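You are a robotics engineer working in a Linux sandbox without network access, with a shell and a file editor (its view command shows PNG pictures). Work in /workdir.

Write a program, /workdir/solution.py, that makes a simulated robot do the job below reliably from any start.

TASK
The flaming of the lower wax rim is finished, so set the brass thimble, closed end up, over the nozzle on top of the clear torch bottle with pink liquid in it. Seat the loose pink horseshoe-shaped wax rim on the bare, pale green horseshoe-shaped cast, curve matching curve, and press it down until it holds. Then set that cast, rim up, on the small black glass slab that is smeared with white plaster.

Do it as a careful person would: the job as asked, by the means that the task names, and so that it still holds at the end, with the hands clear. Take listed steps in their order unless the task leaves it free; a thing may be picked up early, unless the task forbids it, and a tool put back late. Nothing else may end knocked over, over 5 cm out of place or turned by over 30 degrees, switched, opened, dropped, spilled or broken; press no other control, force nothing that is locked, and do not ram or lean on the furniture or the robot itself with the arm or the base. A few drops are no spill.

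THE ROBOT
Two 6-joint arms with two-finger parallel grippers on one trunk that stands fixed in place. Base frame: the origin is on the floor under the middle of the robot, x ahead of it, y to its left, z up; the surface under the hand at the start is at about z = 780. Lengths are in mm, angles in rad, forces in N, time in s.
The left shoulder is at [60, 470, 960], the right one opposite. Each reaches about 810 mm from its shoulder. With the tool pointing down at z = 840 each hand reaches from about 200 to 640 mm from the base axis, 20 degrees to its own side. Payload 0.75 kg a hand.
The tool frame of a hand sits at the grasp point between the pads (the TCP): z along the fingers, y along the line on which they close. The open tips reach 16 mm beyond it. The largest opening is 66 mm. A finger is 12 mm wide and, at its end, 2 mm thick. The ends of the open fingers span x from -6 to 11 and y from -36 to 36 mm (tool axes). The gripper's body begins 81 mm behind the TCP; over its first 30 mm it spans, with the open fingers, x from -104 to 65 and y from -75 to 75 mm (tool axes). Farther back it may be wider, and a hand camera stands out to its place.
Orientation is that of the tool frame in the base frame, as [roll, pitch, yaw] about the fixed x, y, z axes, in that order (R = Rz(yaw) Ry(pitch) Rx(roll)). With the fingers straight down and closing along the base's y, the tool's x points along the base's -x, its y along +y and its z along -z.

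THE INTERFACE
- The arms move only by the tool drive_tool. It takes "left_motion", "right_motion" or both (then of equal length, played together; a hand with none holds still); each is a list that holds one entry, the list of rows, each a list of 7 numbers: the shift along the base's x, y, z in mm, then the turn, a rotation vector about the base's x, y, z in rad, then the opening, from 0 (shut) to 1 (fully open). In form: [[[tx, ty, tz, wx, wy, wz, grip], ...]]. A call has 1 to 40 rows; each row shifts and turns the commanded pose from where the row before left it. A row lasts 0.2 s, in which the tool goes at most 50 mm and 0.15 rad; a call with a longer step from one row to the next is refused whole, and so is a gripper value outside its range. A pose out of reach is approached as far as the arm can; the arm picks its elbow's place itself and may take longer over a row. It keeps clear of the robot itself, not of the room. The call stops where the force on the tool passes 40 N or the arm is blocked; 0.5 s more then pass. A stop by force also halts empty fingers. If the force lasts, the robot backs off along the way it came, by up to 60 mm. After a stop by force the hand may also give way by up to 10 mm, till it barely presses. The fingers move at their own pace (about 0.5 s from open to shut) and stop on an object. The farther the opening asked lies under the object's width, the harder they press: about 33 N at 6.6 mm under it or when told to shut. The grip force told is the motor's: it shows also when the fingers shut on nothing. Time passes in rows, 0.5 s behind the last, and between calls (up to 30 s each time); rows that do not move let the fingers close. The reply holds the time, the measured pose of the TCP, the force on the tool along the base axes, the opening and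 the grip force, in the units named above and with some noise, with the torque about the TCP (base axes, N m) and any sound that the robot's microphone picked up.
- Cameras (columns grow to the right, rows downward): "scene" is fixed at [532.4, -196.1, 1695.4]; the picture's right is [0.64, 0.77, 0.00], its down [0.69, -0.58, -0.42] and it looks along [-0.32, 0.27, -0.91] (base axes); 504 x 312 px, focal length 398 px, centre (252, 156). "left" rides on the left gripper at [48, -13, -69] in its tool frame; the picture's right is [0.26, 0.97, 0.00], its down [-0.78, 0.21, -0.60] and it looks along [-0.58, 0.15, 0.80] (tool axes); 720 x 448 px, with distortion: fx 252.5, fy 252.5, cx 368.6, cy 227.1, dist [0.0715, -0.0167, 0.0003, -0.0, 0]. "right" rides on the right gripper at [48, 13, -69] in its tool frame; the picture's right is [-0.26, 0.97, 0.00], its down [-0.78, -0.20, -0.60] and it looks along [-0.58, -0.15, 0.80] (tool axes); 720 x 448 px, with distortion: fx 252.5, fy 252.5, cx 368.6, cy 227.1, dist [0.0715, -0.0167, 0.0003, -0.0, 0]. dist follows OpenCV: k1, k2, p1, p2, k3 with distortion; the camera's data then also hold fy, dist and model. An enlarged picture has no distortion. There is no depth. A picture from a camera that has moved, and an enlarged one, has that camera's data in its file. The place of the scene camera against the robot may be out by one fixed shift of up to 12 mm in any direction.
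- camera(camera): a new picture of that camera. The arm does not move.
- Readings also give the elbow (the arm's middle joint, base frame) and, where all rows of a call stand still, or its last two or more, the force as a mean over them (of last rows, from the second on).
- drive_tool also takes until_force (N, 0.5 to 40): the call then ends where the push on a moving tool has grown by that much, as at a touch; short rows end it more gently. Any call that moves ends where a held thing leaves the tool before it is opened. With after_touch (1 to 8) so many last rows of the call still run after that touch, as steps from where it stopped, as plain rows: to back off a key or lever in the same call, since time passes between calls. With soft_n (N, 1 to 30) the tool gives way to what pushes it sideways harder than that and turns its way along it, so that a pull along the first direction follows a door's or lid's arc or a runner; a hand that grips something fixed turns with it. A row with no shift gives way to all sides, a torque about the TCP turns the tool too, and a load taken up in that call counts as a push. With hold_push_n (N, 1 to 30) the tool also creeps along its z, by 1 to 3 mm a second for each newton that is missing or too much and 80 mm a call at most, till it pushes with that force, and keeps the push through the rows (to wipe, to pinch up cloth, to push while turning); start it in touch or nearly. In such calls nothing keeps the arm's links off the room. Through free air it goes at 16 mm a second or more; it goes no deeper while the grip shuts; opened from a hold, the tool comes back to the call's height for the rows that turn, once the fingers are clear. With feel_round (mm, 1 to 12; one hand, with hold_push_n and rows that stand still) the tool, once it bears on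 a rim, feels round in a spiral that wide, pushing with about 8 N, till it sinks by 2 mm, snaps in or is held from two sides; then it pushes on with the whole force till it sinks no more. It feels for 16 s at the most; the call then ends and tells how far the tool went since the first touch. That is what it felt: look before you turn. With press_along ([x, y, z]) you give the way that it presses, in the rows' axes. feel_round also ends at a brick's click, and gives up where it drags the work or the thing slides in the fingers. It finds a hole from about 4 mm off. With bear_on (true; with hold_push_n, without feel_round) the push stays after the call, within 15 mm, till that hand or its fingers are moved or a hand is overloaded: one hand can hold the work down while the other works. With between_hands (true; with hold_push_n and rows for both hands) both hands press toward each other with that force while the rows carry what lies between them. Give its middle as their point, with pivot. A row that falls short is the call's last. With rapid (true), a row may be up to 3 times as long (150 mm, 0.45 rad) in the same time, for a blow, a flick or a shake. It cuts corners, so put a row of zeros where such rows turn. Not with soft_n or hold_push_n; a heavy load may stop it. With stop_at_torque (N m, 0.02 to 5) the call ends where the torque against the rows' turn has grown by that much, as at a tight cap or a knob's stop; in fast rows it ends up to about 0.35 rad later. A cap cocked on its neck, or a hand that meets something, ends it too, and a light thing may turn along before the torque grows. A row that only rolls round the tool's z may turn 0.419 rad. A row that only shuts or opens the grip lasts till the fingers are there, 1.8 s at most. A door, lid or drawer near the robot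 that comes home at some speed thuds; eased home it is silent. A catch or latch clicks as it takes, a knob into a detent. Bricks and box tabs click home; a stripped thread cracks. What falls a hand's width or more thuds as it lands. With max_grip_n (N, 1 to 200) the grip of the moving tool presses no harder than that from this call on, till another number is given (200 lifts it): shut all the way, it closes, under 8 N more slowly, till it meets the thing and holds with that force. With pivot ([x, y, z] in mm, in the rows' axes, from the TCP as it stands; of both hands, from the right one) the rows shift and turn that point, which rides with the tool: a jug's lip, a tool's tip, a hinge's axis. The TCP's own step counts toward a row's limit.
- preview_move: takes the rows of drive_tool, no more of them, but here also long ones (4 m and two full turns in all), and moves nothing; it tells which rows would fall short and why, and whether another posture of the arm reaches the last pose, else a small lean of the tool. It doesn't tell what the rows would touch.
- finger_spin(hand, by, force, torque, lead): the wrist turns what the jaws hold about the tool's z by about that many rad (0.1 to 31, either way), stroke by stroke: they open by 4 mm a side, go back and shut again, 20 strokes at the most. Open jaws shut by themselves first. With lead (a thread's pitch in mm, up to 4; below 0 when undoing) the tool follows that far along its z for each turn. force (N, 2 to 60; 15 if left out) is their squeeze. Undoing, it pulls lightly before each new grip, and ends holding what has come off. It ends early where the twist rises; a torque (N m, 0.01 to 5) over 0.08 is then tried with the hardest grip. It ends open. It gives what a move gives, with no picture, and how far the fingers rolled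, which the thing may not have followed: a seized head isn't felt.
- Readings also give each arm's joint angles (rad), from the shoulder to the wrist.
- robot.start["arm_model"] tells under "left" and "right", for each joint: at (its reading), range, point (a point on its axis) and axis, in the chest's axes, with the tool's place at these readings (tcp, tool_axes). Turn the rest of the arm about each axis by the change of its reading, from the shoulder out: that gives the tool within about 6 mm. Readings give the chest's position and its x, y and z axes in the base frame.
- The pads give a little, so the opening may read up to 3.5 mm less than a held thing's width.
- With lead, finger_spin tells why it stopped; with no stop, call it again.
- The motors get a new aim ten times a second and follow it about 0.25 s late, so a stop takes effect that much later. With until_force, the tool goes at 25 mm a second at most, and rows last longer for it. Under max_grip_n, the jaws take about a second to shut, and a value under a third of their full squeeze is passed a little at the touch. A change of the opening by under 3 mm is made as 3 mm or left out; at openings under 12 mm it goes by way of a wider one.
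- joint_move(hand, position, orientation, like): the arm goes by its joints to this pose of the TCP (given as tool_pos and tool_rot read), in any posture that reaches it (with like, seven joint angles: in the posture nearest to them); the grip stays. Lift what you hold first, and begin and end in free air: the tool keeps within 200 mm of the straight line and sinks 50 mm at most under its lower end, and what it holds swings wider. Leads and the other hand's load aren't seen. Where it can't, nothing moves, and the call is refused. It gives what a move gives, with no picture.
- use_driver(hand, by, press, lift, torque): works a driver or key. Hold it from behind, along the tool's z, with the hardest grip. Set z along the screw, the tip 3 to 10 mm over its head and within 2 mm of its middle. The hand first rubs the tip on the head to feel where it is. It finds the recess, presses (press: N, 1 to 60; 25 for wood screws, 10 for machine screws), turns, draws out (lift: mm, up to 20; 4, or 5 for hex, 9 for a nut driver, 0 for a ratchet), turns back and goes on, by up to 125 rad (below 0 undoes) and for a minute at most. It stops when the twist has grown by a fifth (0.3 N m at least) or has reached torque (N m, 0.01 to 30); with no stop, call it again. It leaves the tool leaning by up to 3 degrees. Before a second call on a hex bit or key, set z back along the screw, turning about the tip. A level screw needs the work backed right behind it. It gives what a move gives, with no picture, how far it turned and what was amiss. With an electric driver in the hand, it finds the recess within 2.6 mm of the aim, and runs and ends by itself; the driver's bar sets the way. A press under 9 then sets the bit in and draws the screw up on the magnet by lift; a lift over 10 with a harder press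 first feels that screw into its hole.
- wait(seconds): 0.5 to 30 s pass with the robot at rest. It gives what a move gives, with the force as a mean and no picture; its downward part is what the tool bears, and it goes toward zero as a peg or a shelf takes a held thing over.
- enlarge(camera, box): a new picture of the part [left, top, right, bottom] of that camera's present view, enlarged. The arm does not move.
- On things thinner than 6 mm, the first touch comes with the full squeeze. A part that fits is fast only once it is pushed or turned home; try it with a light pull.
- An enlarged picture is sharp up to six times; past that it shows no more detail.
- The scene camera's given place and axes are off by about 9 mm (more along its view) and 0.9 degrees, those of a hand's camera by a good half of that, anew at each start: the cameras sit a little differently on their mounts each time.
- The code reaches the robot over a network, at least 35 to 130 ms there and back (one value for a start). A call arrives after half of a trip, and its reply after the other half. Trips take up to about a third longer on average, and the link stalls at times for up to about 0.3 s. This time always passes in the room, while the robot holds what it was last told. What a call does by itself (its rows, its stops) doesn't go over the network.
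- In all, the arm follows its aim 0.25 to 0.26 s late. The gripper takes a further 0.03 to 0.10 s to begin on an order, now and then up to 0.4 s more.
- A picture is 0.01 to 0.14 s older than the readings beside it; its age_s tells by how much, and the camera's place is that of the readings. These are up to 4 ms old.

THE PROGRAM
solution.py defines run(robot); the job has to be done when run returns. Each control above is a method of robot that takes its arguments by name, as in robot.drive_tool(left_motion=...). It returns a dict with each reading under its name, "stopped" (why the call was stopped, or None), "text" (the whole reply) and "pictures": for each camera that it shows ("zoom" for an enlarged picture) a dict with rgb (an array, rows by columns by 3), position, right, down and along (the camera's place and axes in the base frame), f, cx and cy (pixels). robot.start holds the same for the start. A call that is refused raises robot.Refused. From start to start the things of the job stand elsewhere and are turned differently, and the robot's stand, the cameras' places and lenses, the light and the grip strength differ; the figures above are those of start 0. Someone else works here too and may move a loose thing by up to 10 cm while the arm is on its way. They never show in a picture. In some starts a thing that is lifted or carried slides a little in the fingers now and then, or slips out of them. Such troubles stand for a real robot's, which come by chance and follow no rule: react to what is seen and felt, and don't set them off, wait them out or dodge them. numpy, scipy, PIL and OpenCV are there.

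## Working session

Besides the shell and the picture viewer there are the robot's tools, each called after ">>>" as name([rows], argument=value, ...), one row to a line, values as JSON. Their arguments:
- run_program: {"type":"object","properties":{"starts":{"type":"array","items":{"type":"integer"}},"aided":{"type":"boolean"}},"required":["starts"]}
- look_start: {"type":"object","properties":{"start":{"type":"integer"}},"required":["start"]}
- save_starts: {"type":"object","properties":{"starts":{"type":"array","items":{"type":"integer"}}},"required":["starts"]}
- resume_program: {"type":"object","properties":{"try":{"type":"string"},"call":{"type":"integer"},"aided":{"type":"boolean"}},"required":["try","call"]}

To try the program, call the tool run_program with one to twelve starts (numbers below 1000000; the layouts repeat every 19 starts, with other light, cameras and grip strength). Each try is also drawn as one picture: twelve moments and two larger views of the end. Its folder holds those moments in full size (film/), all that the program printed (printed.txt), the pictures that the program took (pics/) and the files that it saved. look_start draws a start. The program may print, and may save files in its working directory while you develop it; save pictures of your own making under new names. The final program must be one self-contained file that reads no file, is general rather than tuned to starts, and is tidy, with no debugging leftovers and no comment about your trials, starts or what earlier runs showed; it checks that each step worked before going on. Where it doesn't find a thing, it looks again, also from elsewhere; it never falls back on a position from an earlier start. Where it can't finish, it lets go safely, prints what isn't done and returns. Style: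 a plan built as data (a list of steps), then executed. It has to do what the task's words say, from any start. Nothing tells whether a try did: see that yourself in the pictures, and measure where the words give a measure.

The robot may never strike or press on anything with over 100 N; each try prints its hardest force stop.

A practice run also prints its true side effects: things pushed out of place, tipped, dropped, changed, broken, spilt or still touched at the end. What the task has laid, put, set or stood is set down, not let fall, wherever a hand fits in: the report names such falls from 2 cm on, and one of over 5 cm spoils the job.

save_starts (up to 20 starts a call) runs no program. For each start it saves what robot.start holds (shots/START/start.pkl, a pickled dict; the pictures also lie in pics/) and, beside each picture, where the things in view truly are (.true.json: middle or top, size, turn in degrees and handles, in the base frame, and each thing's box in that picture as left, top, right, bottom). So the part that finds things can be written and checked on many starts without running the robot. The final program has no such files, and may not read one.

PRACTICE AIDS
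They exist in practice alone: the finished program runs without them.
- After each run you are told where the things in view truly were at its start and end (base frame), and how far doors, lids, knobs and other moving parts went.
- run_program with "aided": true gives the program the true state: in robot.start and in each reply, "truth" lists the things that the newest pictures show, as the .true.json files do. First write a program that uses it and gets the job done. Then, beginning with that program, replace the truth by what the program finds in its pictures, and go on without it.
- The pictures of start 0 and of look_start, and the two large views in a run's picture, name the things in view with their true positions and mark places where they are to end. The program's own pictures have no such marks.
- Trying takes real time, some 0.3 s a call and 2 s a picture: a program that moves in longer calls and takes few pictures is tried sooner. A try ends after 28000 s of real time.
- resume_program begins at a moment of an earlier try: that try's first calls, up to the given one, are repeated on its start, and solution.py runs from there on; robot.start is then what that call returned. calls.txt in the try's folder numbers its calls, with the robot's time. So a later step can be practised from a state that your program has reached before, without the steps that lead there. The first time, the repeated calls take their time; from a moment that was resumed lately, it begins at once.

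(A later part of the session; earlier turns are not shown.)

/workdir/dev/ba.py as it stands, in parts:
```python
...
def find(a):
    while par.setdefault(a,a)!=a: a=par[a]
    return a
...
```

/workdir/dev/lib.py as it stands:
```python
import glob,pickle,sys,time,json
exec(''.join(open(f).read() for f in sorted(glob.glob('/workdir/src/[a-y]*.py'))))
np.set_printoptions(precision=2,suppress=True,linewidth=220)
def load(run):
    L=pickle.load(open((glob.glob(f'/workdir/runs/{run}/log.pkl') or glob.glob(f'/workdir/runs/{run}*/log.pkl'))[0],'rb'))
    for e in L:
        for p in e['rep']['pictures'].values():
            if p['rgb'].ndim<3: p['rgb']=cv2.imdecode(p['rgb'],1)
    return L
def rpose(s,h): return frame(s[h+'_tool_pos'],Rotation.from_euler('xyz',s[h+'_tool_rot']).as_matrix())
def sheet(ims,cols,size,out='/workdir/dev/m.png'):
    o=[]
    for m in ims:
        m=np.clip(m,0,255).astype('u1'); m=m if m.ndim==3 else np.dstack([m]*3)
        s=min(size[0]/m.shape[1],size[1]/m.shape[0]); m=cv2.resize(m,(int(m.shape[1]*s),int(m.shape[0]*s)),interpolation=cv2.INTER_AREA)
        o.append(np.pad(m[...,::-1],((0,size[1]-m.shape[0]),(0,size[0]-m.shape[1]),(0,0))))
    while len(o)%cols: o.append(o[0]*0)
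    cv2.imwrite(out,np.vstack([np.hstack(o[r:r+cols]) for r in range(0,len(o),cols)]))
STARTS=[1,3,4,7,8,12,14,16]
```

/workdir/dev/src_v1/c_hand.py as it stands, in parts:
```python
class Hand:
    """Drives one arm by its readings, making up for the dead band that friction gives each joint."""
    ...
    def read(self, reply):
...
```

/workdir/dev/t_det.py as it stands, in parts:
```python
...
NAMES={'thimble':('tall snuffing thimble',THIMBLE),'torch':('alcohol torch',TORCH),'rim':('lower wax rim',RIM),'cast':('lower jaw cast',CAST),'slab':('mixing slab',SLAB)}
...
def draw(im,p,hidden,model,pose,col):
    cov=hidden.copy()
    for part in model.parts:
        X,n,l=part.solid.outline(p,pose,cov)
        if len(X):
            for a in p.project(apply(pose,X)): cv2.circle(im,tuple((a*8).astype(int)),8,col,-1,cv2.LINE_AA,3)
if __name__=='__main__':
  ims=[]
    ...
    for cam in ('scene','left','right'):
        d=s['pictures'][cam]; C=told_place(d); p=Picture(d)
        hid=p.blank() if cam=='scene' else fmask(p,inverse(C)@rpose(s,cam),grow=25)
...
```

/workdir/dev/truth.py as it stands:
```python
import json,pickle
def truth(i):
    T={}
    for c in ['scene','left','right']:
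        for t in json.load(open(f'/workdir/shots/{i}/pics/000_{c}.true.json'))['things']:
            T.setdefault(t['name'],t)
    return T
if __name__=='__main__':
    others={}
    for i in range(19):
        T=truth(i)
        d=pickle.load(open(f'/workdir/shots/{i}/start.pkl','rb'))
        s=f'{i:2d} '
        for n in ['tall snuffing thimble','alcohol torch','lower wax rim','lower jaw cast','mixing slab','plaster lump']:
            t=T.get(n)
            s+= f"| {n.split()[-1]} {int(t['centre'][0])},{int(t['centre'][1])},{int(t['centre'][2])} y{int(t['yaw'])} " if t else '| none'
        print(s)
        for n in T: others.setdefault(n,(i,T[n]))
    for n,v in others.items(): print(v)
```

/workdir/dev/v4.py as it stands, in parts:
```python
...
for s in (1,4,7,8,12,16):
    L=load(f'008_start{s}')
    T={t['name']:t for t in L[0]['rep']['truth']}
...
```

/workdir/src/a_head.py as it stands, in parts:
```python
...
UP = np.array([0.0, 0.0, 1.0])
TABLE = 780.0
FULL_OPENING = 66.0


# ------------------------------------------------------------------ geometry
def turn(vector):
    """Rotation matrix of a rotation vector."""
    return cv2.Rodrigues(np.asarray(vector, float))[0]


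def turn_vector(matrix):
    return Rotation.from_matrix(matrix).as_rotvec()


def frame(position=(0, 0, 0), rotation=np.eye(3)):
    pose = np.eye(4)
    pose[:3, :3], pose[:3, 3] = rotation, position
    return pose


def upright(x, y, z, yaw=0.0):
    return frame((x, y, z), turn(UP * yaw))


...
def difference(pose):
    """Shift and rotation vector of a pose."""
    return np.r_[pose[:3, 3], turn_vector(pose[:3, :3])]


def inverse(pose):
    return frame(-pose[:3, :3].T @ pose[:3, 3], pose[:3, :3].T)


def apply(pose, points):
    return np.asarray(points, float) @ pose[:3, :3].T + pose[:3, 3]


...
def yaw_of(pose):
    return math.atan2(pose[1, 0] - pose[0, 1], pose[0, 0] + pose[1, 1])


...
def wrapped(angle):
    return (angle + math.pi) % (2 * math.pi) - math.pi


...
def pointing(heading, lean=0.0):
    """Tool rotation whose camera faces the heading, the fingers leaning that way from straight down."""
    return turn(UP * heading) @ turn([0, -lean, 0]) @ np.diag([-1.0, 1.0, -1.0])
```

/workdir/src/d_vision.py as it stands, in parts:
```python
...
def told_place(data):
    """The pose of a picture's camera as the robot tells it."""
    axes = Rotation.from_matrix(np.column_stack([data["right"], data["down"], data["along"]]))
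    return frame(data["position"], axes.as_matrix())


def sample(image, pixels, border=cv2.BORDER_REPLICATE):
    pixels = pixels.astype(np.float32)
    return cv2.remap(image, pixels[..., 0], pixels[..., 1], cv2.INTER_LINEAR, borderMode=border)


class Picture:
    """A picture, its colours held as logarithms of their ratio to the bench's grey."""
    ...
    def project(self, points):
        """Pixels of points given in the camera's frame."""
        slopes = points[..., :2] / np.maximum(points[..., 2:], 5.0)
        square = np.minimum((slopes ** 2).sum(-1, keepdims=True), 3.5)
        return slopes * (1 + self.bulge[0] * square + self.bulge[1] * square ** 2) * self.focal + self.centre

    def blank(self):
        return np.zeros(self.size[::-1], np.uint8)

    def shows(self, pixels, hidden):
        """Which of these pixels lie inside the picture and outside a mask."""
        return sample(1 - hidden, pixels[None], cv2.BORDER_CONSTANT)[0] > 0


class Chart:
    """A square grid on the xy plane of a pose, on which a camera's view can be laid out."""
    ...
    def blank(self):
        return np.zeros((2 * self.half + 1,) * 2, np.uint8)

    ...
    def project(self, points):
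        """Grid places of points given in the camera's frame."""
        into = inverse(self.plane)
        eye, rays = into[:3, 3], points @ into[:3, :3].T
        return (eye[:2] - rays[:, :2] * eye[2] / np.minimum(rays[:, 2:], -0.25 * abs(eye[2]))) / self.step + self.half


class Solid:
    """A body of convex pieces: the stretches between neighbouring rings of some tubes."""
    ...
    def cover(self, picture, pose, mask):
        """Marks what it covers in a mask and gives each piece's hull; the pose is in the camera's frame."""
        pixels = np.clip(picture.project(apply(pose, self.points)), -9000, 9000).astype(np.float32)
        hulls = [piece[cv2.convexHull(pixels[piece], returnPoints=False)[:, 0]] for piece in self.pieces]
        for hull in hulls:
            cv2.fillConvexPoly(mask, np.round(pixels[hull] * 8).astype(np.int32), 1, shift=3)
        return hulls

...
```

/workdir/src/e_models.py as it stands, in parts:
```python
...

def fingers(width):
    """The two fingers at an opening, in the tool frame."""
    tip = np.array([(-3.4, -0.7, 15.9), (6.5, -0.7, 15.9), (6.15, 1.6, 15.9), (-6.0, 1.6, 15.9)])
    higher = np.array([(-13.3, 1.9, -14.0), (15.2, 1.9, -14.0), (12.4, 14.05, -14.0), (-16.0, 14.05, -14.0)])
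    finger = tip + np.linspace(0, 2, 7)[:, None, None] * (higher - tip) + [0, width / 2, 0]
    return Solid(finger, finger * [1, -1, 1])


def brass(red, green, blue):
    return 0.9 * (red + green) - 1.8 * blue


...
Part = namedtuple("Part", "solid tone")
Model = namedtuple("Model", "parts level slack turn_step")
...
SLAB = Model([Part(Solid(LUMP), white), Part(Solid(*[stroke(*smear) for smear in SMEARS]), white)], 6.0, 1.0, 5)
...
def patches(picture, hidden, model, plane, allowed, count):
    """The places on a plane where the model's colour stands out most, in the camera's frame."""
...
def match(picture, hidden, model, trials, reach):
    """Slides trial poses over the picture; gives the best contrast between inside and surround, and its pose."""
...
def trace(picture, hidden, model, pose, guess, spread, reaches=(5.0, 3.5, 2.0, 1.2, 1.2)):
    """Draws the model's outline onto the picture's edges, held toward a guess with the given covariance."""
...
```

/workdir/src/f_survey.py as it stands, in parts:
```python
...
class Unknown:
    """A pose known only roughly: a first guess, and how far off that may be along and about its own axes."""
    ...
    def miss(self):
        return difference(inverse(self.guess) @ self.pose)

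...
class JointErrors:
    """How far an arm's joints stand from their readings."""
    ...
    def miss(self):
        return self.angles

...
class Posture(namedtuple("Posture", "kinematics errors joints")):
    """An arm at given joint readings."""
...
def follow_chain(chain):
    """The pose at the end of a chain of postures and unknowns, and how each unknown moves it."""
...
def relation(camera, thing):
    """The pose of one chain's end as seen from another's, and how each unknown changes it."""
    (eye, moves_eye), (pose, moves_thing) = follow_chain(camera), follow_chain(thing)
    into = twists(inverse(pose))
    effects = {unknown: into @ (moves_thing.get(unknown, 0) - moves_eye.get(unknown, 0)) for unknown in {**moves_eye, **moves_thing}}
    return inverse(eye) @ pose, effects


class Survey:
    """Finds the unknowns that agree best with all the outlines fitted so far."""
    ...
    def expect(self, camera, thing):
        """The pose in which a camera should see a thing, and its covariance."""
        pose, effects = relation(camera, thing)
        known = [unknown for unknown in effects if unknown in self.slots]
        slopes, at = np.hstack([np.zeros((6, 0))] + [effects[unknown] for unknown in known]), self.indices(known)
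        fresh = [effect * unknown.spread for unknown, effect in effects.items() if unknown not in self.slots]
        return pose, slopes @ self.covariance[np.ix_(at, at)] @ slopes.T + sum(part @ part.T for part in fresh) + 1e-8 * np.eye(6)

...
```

View /workdir/dev/m.png

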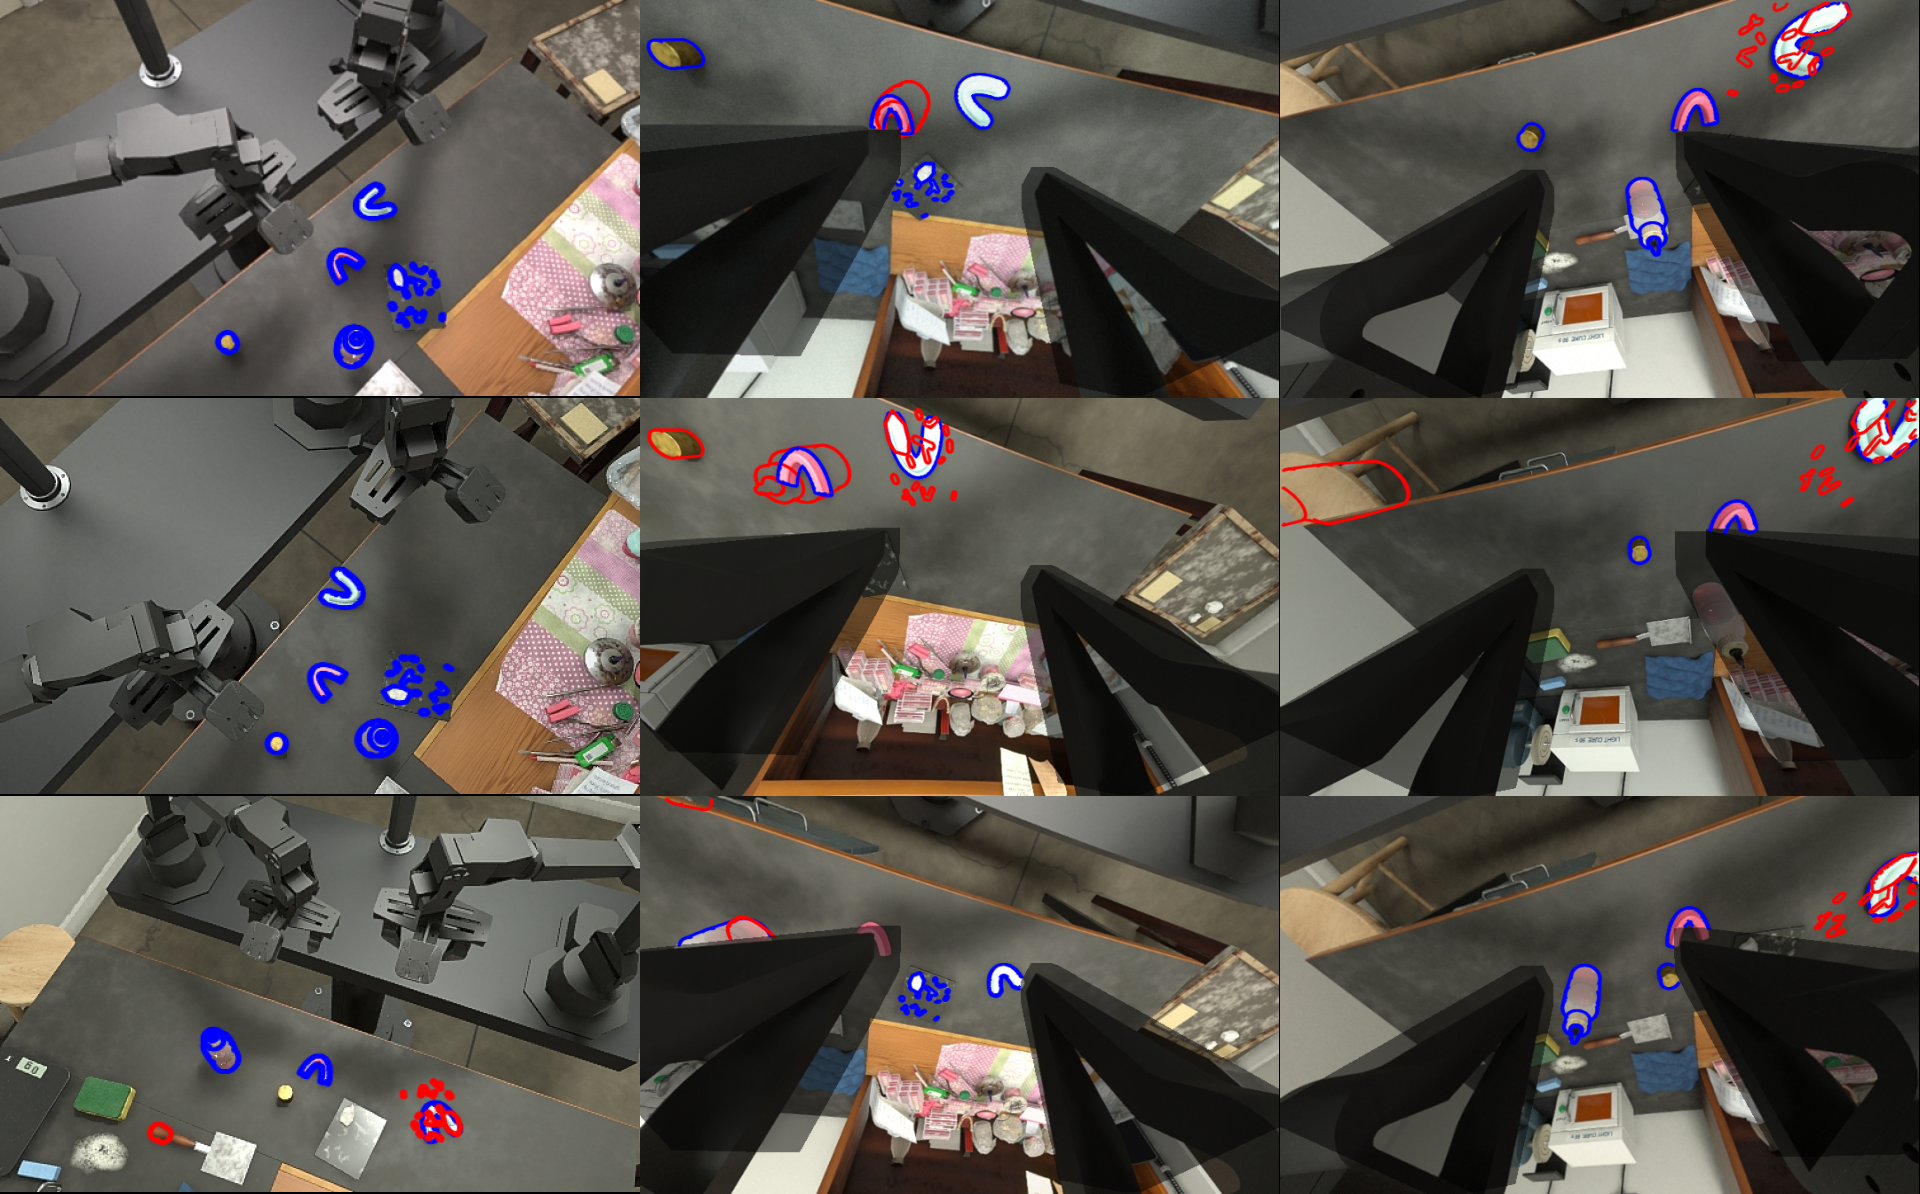

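```bash
cd /workdir && python3 - <<'E'
s=open('src/e_models.py').read()
a=s.index('def fingers'); b=s.index('def brass')
s=s[:a]+'''def fingers(width):
    """The two fingers at an opening, pointing down, the camera toward -x."""
    tip = np.array([(3.4, -0.7, -15.9), (-6.5, -0.7, -15.9), (-6.15, 1.6, -15.9), (6.0, 1.6, -15.9)])
    higher = np.array([(13.3, 1.9, 14.0), (-15.2, 1.9, 14.0), (-12.4, 14.05, 14.0), (16.0, 14.05, 14.0)])
    finger = tip + np.linspace(0, 2, 7)[:, None, None] * (higher - tip) + [0, width / 2, 0]
    return Model([Part(Solid(finger, finger * [1, -1, 1]), black)], -10.0, 0.4, None)


'''+s[b:]
open('src/e_models.py','w').write(s)
s=open('src/a_head.py').read()
s=s.replace("FULL_OPENING = 66.0\n","FULL_OPENING = 66.0\nDOWNWARD = np.diag([-1.0, 1.0, -1.0, 1.0])\n")
s=s.replace("@ np.diag([-1.0, 1.0, -1.0])","@ DOWNWARD[:3, :3]")
open('src/a_head.py','w').write(s)
E
cat > src/g_bench.py <<'E'


# ------------------------------------------------------------------ keeping track of the bench

# How far a pose may be off: mm along, then rad about, its own axes.
RESTING = (100.0, 100.0, 0.4, 0.004, 0.004, 1.0)
STANCE = (0.6, 0.6, 0.6, 0.004, 0.004, 0.004)
MOUNT = (3.0, 3.5, 6.0, 0.008, 0.008, 0.008)
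SCENE_MOUNT = (10.0, 10.0, 14.0, 0.015, 0.015, 0.015)
FINGER_FIT = (0.5, 0.5, 0.5, 0.008, 0.008, 0.008)


class Body:
    """An arm as it truly stands: its readings, corrected by what the survey has found."""

    def __init__(self, hand):
        self.hand, self.errors = hand, JointErrors()
        self.stance, self.stance_joints = Unknown(np.eye(4), STANCE), hand.joints

    def chain(self):
        return [Posture(self.hand.kinematics, self.errors, self.hand.joints), self.stance]

    def settle(self):
        """Allows for a small error of its own in each posture from which a picture is taken."""
        if np.abs(self.hand.joints - self.stance_joints).max() > 0.001:
            self.stance, self.stance_joints = Unknown(np.eye(4), STANCE), self.hand.joints


class Thing:
    """Something with a model, which lies on the bench or rides on a hand or on another thing."""

    def __init__(self, name, model):
        self.name, self.model = name, model
        self.bearer, self.place, self.play = None, None, RESTING

    def base(self):
        return self.bearer.chain() if self.bearer else []

    def chain(self):
        return self.base() + [self.place]

    @property
    def pose(self):
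        return follow_chain(self.chain())[0]

    def assume(self, pose, bearer=None, play=RESTING):
        """Takes it to be at a pose from now on, give or take the play."""
        self.bearer, self.play = bearer, play
        self.place = Unknown(inverse(follow_chain(self.base())[0]) @ pose, play)


class Camera:
    """One of the robot's cameras, fixed in the room or riding on a hand."""

    def __init__(self, robot, name, body=None):
        self.robot, self.name, self.body = robot, name, body
        data = robot.start["pictures"][name]
        self.lens, told = Picture(data), told_place(data)
        self.mount = Unknown(inverse(body.hand.pose) @ told, MOUNT) if body else Unknown(told, SCENE_MOUNT)
        self.fingers = Unknown(DOWNWARD, FINGER_FIT)
        bench = Chart(inverse(told) @ frame((380, 0, TABLE)), 400, 8).points()[:, 35:66].reshape(-1, 3)
        pixels = self.lens.project(bench)
        pixels = pixels[self.lens.shows(pixels, self.blocked(self.lens, 8.0))]
        self.grey = np.exp([np.median(sample(colour, pixels[None])) for colour in self.lens.colours])

    def chain(self):
        return (self.body.chain() if self.body else []) + [self.mount]

    def blocked(self, picture, margin):
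        """Mask of the pixels that the fingers hide, with a margin in mm."""
        mask = picture.blank()
        if self.body:
            fingers(self.body.hand.width).parts[0].solid.cover(picture, inverse(self.mount.pose) @ self.fingers.pose, mask)
        return grown(mask, margin * picture.focal[0] / 100)

    def shot(self, data):
        if self.body:
            self.body.settle()
        return Shot(self, self.chain(), Picture(data, self.grey))

    def wide(self):
        return self.shot(self.robot.camera(camera=self.name)["pictures"][self.name])

    def close_up(self, points, margin):
        """An enlarged picture of some points with a margin in mm; None if they are out of view."""
        points = apply(inverse(follow_chain(self.chain())[0]), points)
        pixels, margin = self.lens.project(points), margin * self.lens.focal[0] / max(np.median(points[:, 2]), 50.0)
        low, high = np.maximum(pixels.min(0) - margin, 0), np.minimum(pixels.max(0) + margin, self.lens.size)
        if (high - low).min() < 16:
            return None
        return self.shot(self.robot.enlarge(camera=self.name, box=[int(v) for v in (*low, *high)])["pictures"]["zoom"])


Shot = namedtuple("Shot", "camera chain picture")
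Find = namedtuple("Find", "merit place fit")


def grown(mask, pixels):
    return cv2.dilate(mask, np.ones((2 * int(pixels) + 3,) * 2, np.uint8))


class Bench:
    """Finds the things in pictures and keeps their places up to date."""

    def __init__(self, things):
        self.things, self.survey = things, Survey()

    def calibrate(self, shot):
        """Finds how a hand's camera sits from the fingers in its picture."""
        camera, model = shot.camera, fingers(shot.camera.body.hand.width)
        guess, spread = self.survey.expect([camera.mount], [camera.fingers])
        trials = [frame(UP * depth) @ guess for depth in (0, -3, 3, -6, 6, -9, 9, -12, 12, -16, 16)]
        _, pose = match(shot.picture, shot.picture.blank(), model, trials, 18.0)
        fit = trace(shot.picture, shot.picture.blank(), model, pose, guess, spread)
        LOG('fingers', camera.name, fit.agreement, fit.length, self.survey.surprise([camera.mount], [camera.fingers], fit))
        if fit.agreement > 0.5:
            self.survey.add([camera.mount], [camera.fingers], fit)
        return fit.agreement > 0.5

    def hidden(self, shot, thing, pose):
        """Mask of what stands between a camera and a thing at a pose in its frame."""
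        mask = shot.picture.blank()
        for other in self.things:
            if other is not thing and other.place:
                seen = relation(shot.chain, other.chain())[0]
                if other.bearer is thing or (thing.bearer is not other and distance(seen, other) < distance(pose, thing)):
                    for part in other.model.parts:
                        part.solid.cover(shot.picture, seen, mask)
        return grown(mask, shot.picture.focal[0] / 150) | shot.camera.blocked(shot.picture, 1.2)

    def examine(self, shot, thing, place, turns, reach):
        """Fits a thing near a place, trying it in several turns."""
        guess, spread = self.survey.expect(shot.chain, thing.base() + [place])
        if guess[2, 3] < 20 or inverse(guess)[2, 3] < thing.model.level + 10:
            return Find(0.0, place, None)
        hidden = self.hidden(shot, thing, guess)
        contrast, pose = match(shot.picture, hidden, thing.model, [guess @ frame(rotation=turn(by)) for by in turns], reach)
        if thing.bearer is None:
            found = follow_chain(shot.chain)[0] @ pose
            place = Unknown(upright(*found[:2, 3], place.pose[2, 3], yaw_of(found)), place.spread)
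            guess, spread = self.survey.expect(shot.chain, [place])
        fit = trace(shot.picture, hidden, thing.model, pose, guess, spread)
        LOG('   examine', thing.name, shot.camera.name, contrast, fit.agreement, fit.length)
        return Find(min(contrast, 0.6) / 0.6 * fit.agreement ** 2 * min(fit.length / 60, 1.0), place, fit)

    def accept(self, shot, thing, find):
        """Takes a good find into the survey, as a new place if it is not where the thing was."""
        if find.merit < 0.25:
            return False
        surprise = thing.place and self.survey.surprise(shot.chain, thing.chain(), find.fit)
        LOG('accept', thing.name, shot.camera.name, find.merit, surprise)
        if thing.place is None or surprise > 5:
            thing.place = find.place
        self.survey.add(shot.chain, thing.chain(), find.fit)
        return True

    def spot(self, shot, thing, reach=20.0):
        """Looks for a thing about where it was."""
        turns = [UP * angle for angle in ((0, -0.1, 0.1, -0.2, 0.2) if thing.model.turn_step else (0,))]
        return shot is not None and self.accept(shot, thing, self.examine(shot, thing, Unknown(thing.place.pose, thing.play), turns, reach))

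    def scan(self, shot, thing):
        """Looks for a thing standing anywhere on the bench; gives the best find."""
        eye, model = follow_chain(shot.chain)[0], thing.model
        turns = [UP * math.radians(angle) for angle in range(0, 360, model.turn_step or 360)]
        plane = inverse(eye) @ frame((400, 0, TABLE + min(model.level, 40)))
        places = patches(shot.picture, shot.camera.blocked(shot.picture, 1.2), model, plane,
                         lambda points: np.abs(apply(eye, points)[..., 0] - 415) < 225, 4)
        reach = 55.0 if model is SLAB else 25.0
        finds = [self.examine(shot, thing, Unknown(upright(x, y, TABLE), RESTING), turns, reach) for x, y, _ in apply(eye, places)]
        return max(finds + [Find(0.0, None, None)], key=lambda find: find.merit)


def distance(pose, thing):
    """How far the middle of a thing is from the camera in whose frame its pose is given."""
    return np.linalg.norm(apply(pose, UP * thing.model.level))
E
cat > dev/replay.py <<'E'
from lib import *
import lib
from t_det import draw,NAMES
VERB=False
def LOG(*a):
    if VERB: print(*[round(float(x),2) if isinstance(x,(float,np.floating)) else x for x in a])
lib.LOG=LOG
class Fake:
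    def __init__(s,start): s.start=start
def replay(run,ims=None,quiet=False):
    L=load(run); rb=Fake(L[0]['rep'])
    hands={s:Hand(rb,s) for s in ('left','right')}; bodies={s:Body(h) for s,h in hands.items()}
    cams={n:Camera(rb,n,bodies.get(n)) for n in ('scene','left','right')}
    things={v[0]:Thing(k,v[1]) for k,v in NAMES.items()}; B=Bench(list(things.values()))
    rec=[]
    add=B.survey.add
    cur={}
    def add2(c,t,f): add(c,t,f); rec.append((cur['shot'],cur.get('thing'),t,f,cur.get('hidden'),cur.get('truth')))
    B.survey.add=add2
    hid=B.hidden
    def hid2(*a): cur['hidden']=hid(*a); return cur['hidden']
    B.hidden=hid2
    truth={t['name']:t for t in rb.start['truth']}
    shots={n:c.shot(rb.start['pictures'][n]) for n,c in cams.items()}
    for s in hands: cur.update(shot=shots[s],thing=None,hidden=None); B.calibrate(shots[s])
    for tn,t in things.items():
        finds=sorted([(B.scan(sh,t),sh) for sh in shots.values()],key=lambda a:-a[0].merit)
        cur.update(shot=finds[0][1],thing=t,truth=truth.get(tn))
        if not B.accept(finds[0][1],t,finds[0][0]): print('NOT FOUND',t.name); continue
        for f,sh in finds[1:]:
            cur.update(shot=sh); B.spot(sh,t,45)
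    def err(tn):
        P=things[tn].pose; T=truth[tn]
        return np.r_[P[:2,3]-T['centre'][:2],math.degrees(wrapped(yaw_of(P)-math.radians(T['yaw'])))*bool(things[tn].model.turn_step)].round(1)
    if not quiet: print(run,'survey',*[err(tn) for tn in things if things[tn].place])
    for e in L[1:]:
        for h in hands.values(): h.read(e['rep'])
        for t in e['rep'].get('truth',[]): truth[t['name']]=t
        if e['f']=='camera': raw=e
        if e['f']=='enlarge' and e['tag'] in things:
            t=things[e['tag']]; cam=cams[e['k']['camera']]; d=e['rep']['pictures']['zoom']; sh=cam.shot(d)
            cur.update(shot=sh,thing=t,truth=truth[e['tag']]); before=t.pose; old=t.place; ok=B.spot(sh,t)
            if not ok:
                w=cam.shot(raw['rep']['pictures'][cam.name]); cur.update(shot=w); ok2=B.accept(w,t,B.scan(w,t)); cur.update(shot=sh); ok=B.spot(sh,t); print('   rescan',t.name,ok2,ok)
            f=rec[-1][3]; tool=follow_chain(cam.body.chain())[0]
            if not quiet: print(f'  {t.name:8s} ok {ok} new {old is not t.place} ag {f.agreement:.2f} len {f.length:.0f} err',err(e['tag']),'stance',difference(cam.body.stance.pose)*[1,1,1,57,57,57],'tool err',np.r_[tool[:3,3]-cam.body.hand.pose[:3,3],57.3*turn_vector(tool[:3,:3]@cam.body.hand.pose[:3,:3].T)].round(1))
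            if ims is not None:
                im=d['rgb'].copy(); draw(im,sh.picture,cur['hidden'],t.model,f.pose,(0,0,255) if ok else (255,0,0)); ims.setdefault(t.name,[]).append(im)
    if not quiet:
        for s in hands: print('  ',s,'b',bodies[s].errors.angles*1000,'mount',cams[s].mount.miss()*[1,1,1,57,57,57],'fingers',cams[s].fingers.miss()*[1,1,1,57,57,57])
    return B,rec,cams
if __name__=='__main__':
    ims={}
    for s in sys.argv[1:]: replay(f'008_start{s}',ims)
    sheet(sum([v[:4] for v in ims.values()],[]),4,(480,300))
E
cd dev && time python3 replay.py 1 7 12
```

```text
008_start1 survey [-1.  -7.5 -0. ] [-0.5 -8.7 -0. ] [-0.4 -6.6 -0.4] [ 4.2 -5.3  0.8] [-0.2 -8.  -0.8]Traceback (most recent call last):
  File "/workdir/dev/replay.py", line 54, in <module>
    for s in sys.argv[1:]: replay(f'008_start{s}',ims)
                           ~~~~~~^^^^^^^^^^^^^^^^^^^^^
  File "/workdir/dev/replay.py", line 37, in replay
    for h in hands.values(): h.read(e['rep'])
                             ~~~~~~^^^^^^^^^^
  File "<string>", line 165, in read
KeyError: 'left_tool_rot'

real	0m11.688s
user	0m11.664s
sys	0m0.148s
```

View /workdir/dev/m.png

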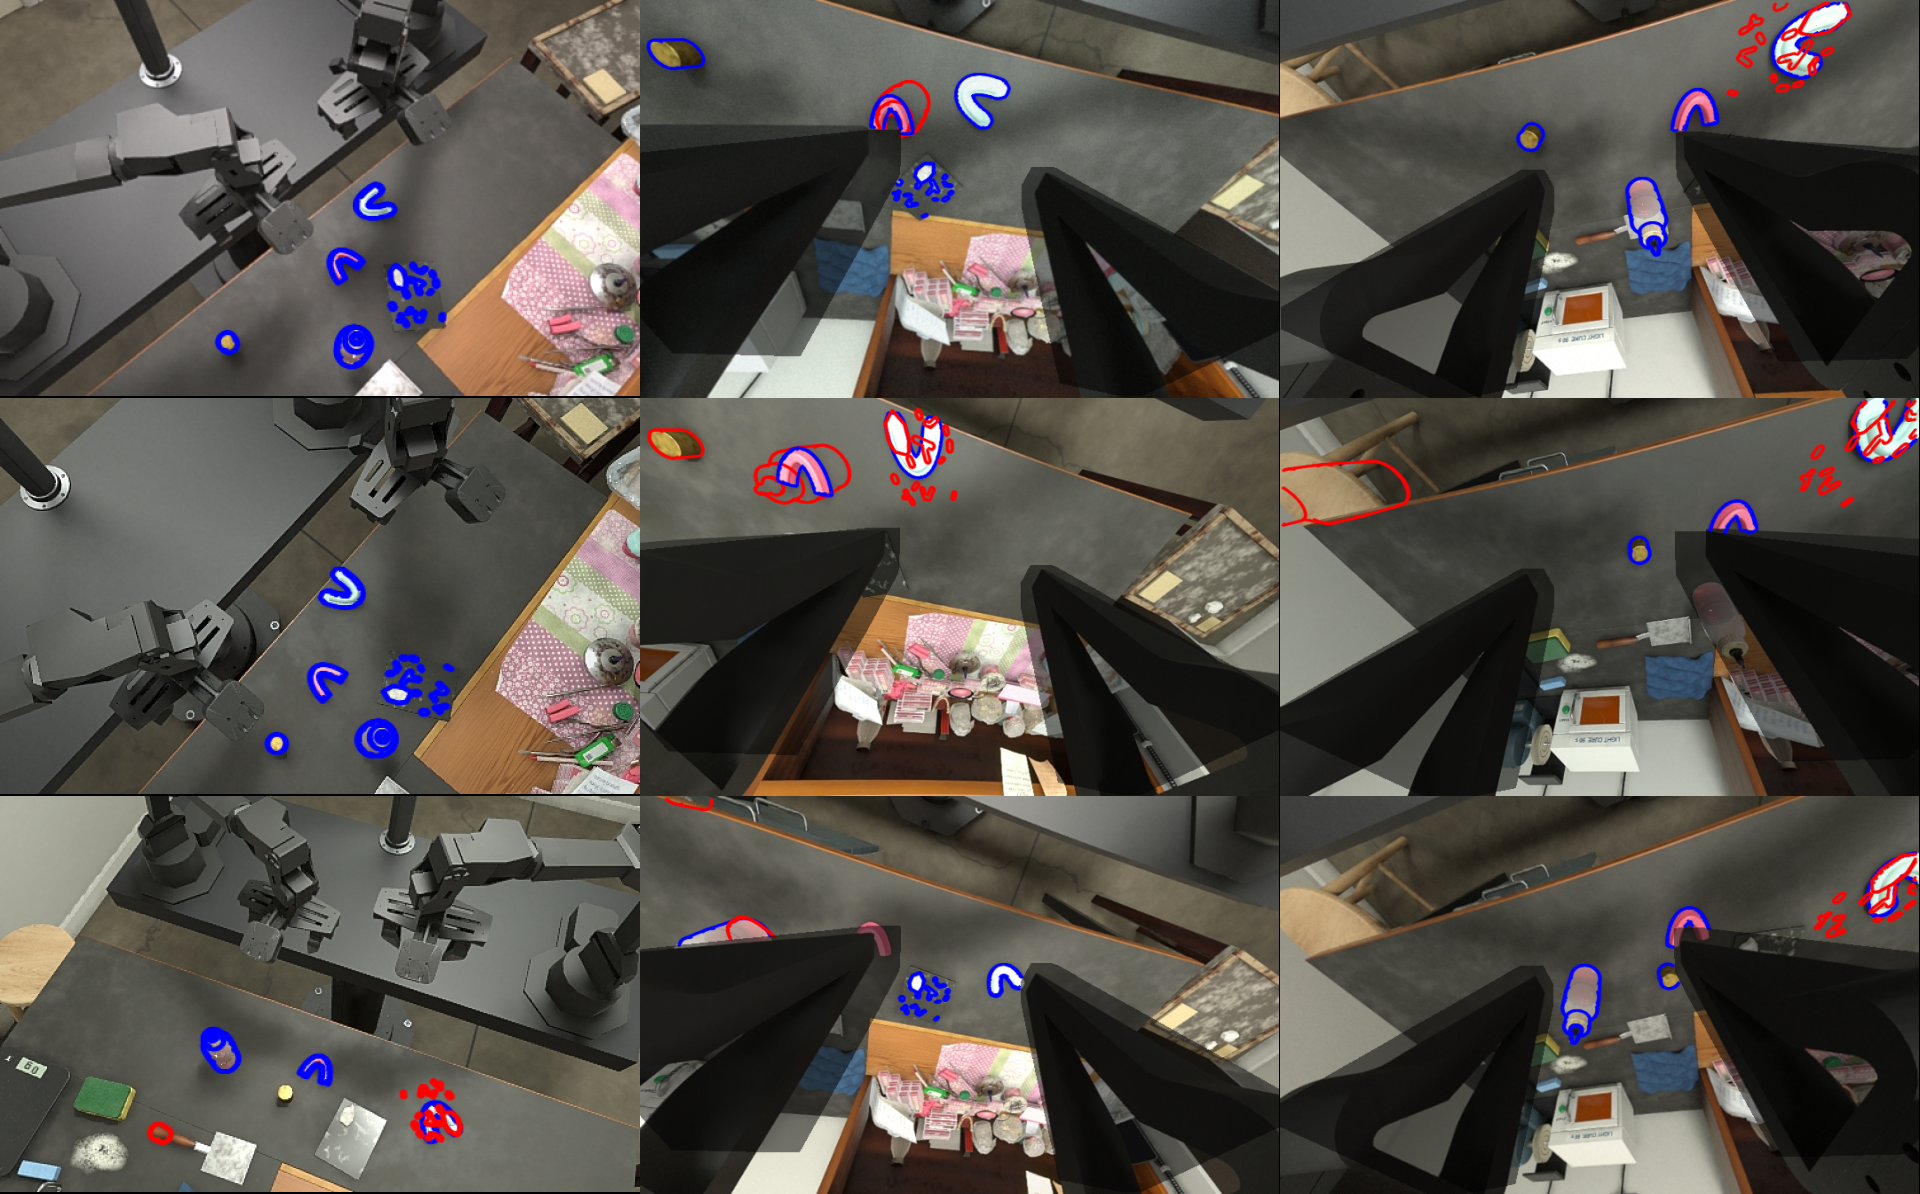

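```bash
cd /workdir/dev && sed -i "s|        for h in hands.values(): h.read(e\['rep'\])|        for h in hands.values():\n            if h.side+'_tool_rot' in e['rep']: h.read(e['rep'])|" replay.py && export OMP_NUM_THREADS=1 && time python3 replay.py 1 7 12 && python3 -c "
from lib import *
L=load('008_start1'); print([ (e['f'],list(e['rep'].keys())) for e in L if e['f']!='drive_tool'][1:3])"
```

```text
008_start1 survey [-1.  -7.5 -0. ] [-0.5 -8.7 -0. ] [-0.4 -6.6 -0.4] [ 4.2 -5.3  0.8] [-0.2 -8.  -0.8]
  thimble  ok True new False ag 0.99 len 198 err [ 1.5 -6.1 -0. ] stance [ 0.14 -0.14  0.04 -0.02  0.03  0.01] tool err [  1.7 -11.4  -1.7  -3.6  -1.2   4.3]
  thimble  ok True new False ag 1.00 len 194 err [-1.4 -4.5 -0. ] stance [ 0.46 -0.43  0.05  0.01  0.02  0.  ] tool err [-3.4 -8.7 -5.4 -1.9 -0.9  4.6]
  thimble  ok True new False ag 1.00 len 191 err [-1.2 -4.3 -0. ] stance [ 0.15  0.23  0.05 -0.03  0.    0.01] tool err [ 2.8 -5.7  1.9 -4.  -1.3  3. ]
  torch    ok True new False ag 0.89 len 441 err [-7.6 -0.8 -0. ] stance [-0.12 -0.08 -0.14  0.02  0.12 -0.01] tool err [-6.2  5.7 -4.6  1.8  1.9  2. ]
  torch    ok True new False ag 0.74 len 598 err [-7.9 -0.5 -0. ] stance [ 0.07 -0.   -0.03 -0.05  0.13  0.03] tool err [-7.   5.7 -4.9  2.3  1.9  1.7]
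  torch    ok True new False ag 0.70 len 575 err [-8.3 -0.1 -0. ] stance [-0.02 -0.06  0.02 -0.04  0.08  0.02] tool err [-6.7  5.7 -5.1  2.3  1.8  1.8]
  rim      ok True new False ag 1.00 len 241 err [-7.1  0.3  0.1] stance [-0.11 -0.13 -0.06  0.04 -0.07 -0.01] tool err [-7.2  6.1 -4.3  2.3  1.7  0.9]
  rim      ok True new False ag 0.98 len 352 err [-7.6  1.4  0.1] stance [-0.39  0.32 -0.54 -0.12 -0.14  0.01] tool err [-5.2  8.3  1.4  3.   0.4  1.6]
  rim      ok True new False ag 0.98 len 274 err [-6.4  0.6 -0.2] stance [ 0.31 -0.42 -0.24  0.02  0.01 -0.04] tool err [-1.1  4.   4.2  1.  -1.8  1.8]
  cast     ok True new False ag 0.89 len 247 err [-2.3  1.1  1.1] stance [-0.16  0.37  0.15 -0.13 -0.02 -0.01] tool err [-7.9  4.9 -1.6  2.7  1.8  0.3]
   rescan cast True True
  cast     ok True new True ag 0.98 len 382 err [-3.3  2.2  0.3] stance [-0.02  0.   -0.15 -0.1  -0.03  0.01] tool err [-5.2  5.6 -0.7  2.4  0.8  0.9]
  cast     ok True new False ag 0.98 len 330 err [-2.8  1.7  0.2] stance [ 0.4  -0.07  0.02  0.06  0.03 -0.02] tool err [-11.1  -1.4  -2.5   0.7   2.7  -0.7]
   rescan slab False False
  slab     ok False new False ag 0.98 len 330 err [-6.8 -0.5 -0.6] stance [0. 0. 0. 0. 0. 0.] tool err [-5.   4.5 -0.6  2.   0.5  2.1]
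  slab     ok True new False ag 0.95 len 750 err [-6.9 -0.8 -0.4] stance [ 0.54  0.09 -0.6  -0.06  0.06  0.1 ] tool err [-6.8  5.  -0.2  2.9  1.3  1.3]
   left b [ 10.82  -0.27  -1.03 -34.02  40.02  47.07] mount [0.54 2.75 1.73 0.4  0.14 0.12] fingers [-0.65  0.08  0.26 -0.12  0.36  0.09]
   right b [ 18.9    9.33 -11.25 -51.85  37.77 -36.81] mount [-2.04  0.79 10.61 -0.1   0.01  0.05] fingers [-0.74  0.09  0.24  0.    0.38  0.05]
008_start7 survey [-10.6  -1.7   0. ] [-9.1 -3.7  0. ] [-6.8 -2.  -1.2] [-0.7 -5.7 -0.8] [-6.4 -4.6 -0.9]
  thimble  ok True new False ag 0.99 len 152 err [-5.8  0.5  0. ] stance [ 0.31 -0.22 -0.14  0.07  0.11 -0.03] tool err [-3.9 -8.5 -1.8 -0.5  2.3  0.1]
   rescan thimble True True
  thimble  ok True new True ag 0.99 len 153 err [-7.9  1.1  0. ] stance [-0.02  0.02 -0.33 -0.   -0.02 -0.  ] tool err [-5.9 -8.6  2.7  0.2  3.2  0.1]
  thimble  ok True new False ag 1.00 len 199 err [-6.3  0.1  0. ] stance [ 0.05  0.3  -0.15 -0.06  0.02  0.01] tool err [-6.6 -8.3  1.4  0.3  2.5  0.1]
  torch    ok True new False ag 0.94 len 281 err [-5.8 -1.7  0. ] stance [ 0.66  0.08 -0.17 -0.06  0.21  0.03] tool err [ -2.8 -12.2  -2.7  -1.3   2.9   0.6]
  torch    ok True new False ag 0.77 len 515 err [-6.3 -1.4  0. ] stance [ 0.5  -0.13 -0.1  -0.18  0.16  0.1 ] tool err [-3.  -9.5 -0.6 -0.4  2.7  0.9]
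  torch    ok True new False ag 0.84 len 862 err [-6.1 -0.9  0. ] stance [ 0.06 -0.04  0.24  0.07 -0.01 -0.  ] tool err [-4.  -8.8  0.2 -0.4  3.1  1.6]
  rim      ok True new False ag 0.68 len 418 err [-2.  -1.4 -0.8] stance [-0.01  0.17  0.08 -0.05  0.01 -0.  ] tool err [-2.6  6.5 -2.5  2.1  1.1  2.8]
  rim      ok True new False ag 0.90 len 337 err [-2.7 -1.5 -0.7] stance [ 0.13  0.13  0.2   0.02  0.03 -0.02] tool err [-6.3  1.  -5.7  0.7  3.4  1.1]
  rim      ok True new False ag 0.96 len 369 err [-3.2 -1.5 -0.7] stance [-0.15  0.09  0.05  0.02 -0.01 -0.04] tool err [-4.2  3.9 -6.4  1.3  2.8  2.2]
  cast     ok True new False ag 0.97 len 107 err [-1.8 -5.5  0. ] stance [-0.08 -0.55  0.11  0.18 -0.04 -0.08] tool err [-2.4  4.1 -2.2  0.3  0.6  3.7]
  cast     ok True new False ag 0.97 len 292 err [-4.2 -4.9 -0.1] stance [-0.02 -0.66  0.04  0.08 -0.06 -0.07] tool err [-2.7  4.5  1.4  1.5 -1.2  3.7]
  cast     ok True new False ag 0.97 len 369 err [-4.4 -4.4  0.2] stance [ 0.3  -0.62  0.04  0.05  0.03  0.05] tool err [-4.9  4.  -1.6  1.4  0.9  3.6]
  slab     ok True new False ag 0.96 len 792 err [-8.3 -1.8 -0.1] stance [ 0.09 -0.05 -0.47  0.03  0.02  0.01] tool err [-7.5  3.3 -3.2  1.4  2.2  3.4]
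  slab     ok True new False ag 0.97 len 562 err [-8.4 -1.7 -0.1] stance [ 0.07 -0.09 -0.42  0.01  0.01 -0.02] tool err [-6.5  4.  -2.5  0.9  1.2  3.8]
   left b [  7.33   4.71  -2.79 -10.6   43.56  68.46] mount [-4.03 -1.81  1.08  0.41 -0.21 -0.24] fingers [-1.2  -0.18  0.1   0.4  -0.06 -0.05]
   right b [-21.37 -10.31   9.86  51.96  43.7  -49.29] mount [ 2.56  7.93  6.69  0.52 -0.39  0.23] fingers [-0.77  0.18  0.68  0.06  0.32  0.53]
008_start12 survey [ 0.6 -3.  -0. ] [-0.4 -2.7 -0. ] [ 0.4 -2.9  0.2] [-0.3 -0.9 -0.1] [-0.8 -2.5  0.3]
   rescan thimble False False
  thimble  ok False new False ag 0.98 len 487 err [ 0.6 -3.  -0. ] stance [0. 0. 0. 0. 0. 0.] tool err [ 1.1 -4.2  0.5 -0.3  0.7  0.7]
  thimble  ok True new False ag 0.99 len 195 err [ 0.7 -1.4 -0. ] stance [ 0.17 -0.04 -0.12  0.01  0.03 -0.01] tool err [ 2.5 -6.2 -2.  -1.1 -0.1 -0.3]
  thimble  ok True new False ag 1.00 len 198 err [ 0.2 -1.3 -0. ] stance [ 0.34  0.52 -0.1  -0.08  0.06  0.04] tool err [ 1.9 -4.5 -0.8 -0.9  0.1 -0.2]
  torch    ok True new False ag 0.84 len 896 err [-2.1 -1.2 -0. ] stance [ 0.06  0.41  0.27  0.1   0.03 -0.02] tool err [-1.9 -3.2 -2.1 -1.   0.5  0. ]
  torch    ok True new False ag 0.88 len 877 err [-2.3 -1.  -0. ] stance [ 0.32  0.03  0.31 -0.06  0.02  0.02] tool err [-1.7 -3.5 -2.6 -0.9  0.6 -0.2]
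  torch    ok True new False ag 0.84 len 904 err [-2.5 -0.7 -0. ] stance [-0.17 -0.02  0.21  0.05 -0.03  0.  ] tool err [-1.6 -2.7 -2.4 -1.   0.5 -0.1]
  rim      ok True new False ag 0.98 len 390 err [-1.7 -0.6 -0.3] stance [ 0.16 -0.04 -0.24 -0.03  0.   -0.05] tool err [-2.7  3.   0.6 -0.2  0.  -3.1]
  rim      ok True new False ag 0.94 len 354 err [-2.1 -0.2 -0.4] stance [-0.24 -0.16 -0.08  0.06 -0.05 -0.1 ] tool err [-2.5  3.7  0.9  0.5 -0.7 -2.4]
  rim      ok True new False ag 0.93 len 323 err [-2.5  0.1 -0.3] stance [-0.09 -0.34 -0.    0.08 -0.05 -0.05] tool err [-2.9  3.9  0.8  0.6 -0.9 -2.3]
  cast     ok True new False ag 0.88 len 310 err [-3.5  2.9 -0.2] stance [ 0.26 -0.35  0.3   0.08  0.08 -0.01] tool err [-6.8  1.2 -0.6 -0.1  0.9 -2.9]
  cast     ok True new False ag 0.91 len 393 err [-4.6  3.6 -0.1] stance [ 0.66 -0.49  0.17  0.07  0.07 -0.  ] tool err [-7.2  0.3  0.6 -0.4  0.9 -2.7]
  cast     ok True new False ag 0.96 len 384 err [-4.8  3.9 -0.1] stance [ 0.06 -0.42  0.19  0.02 -0.   -0.05] tool err [-7.3  1.7  0.1  0.3  0.8 -2.5]
  slab     ok True new False ag 0.96 len 728 err [-3.7  1.1 -0. ] stance [ 0.66  0.18 -0.5  -0.07  0.27 -0.1 ] tool err [-4.1  1.7  2.3  0.2  0.4 -3. ]
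  slab     ok True new False ag 0.97 len 615 err [-2.7  0.3 -0.1] stance [ 0.66  0.16 -0.57 -0.05  0.15 -0.08] tool err [-3.2  2.3  2.1  0.3 -0.2 -2.6]
   left b [ -2.3  -11.31  14.    14.41   1.24 -57.61] mount [-2.87 -2.92  2.16  0.04 -0.03  0.18] fingers [-1.04 -0.22  0.13  0.06  0.33  0.02]
   right b [ 2.03  0.41  3.79 -2.58 13.5  -0.92] mount [ 3.19 -0.66  2.64  0.08  0.03  0.13] fingers [-0.25 -0.04  0.15 -0.13  0.29  0.15]
[('camera', ['stopped', 'text', 'taken', 'truth', 'pictures']), ('enlarge', ['stopped', 'text', '2.72 times; it has an f, cx and cy of its own', 'truth', 'pictures'])]
real	0m39.716s
user	0m39.348s
sys	0m0.408s
```

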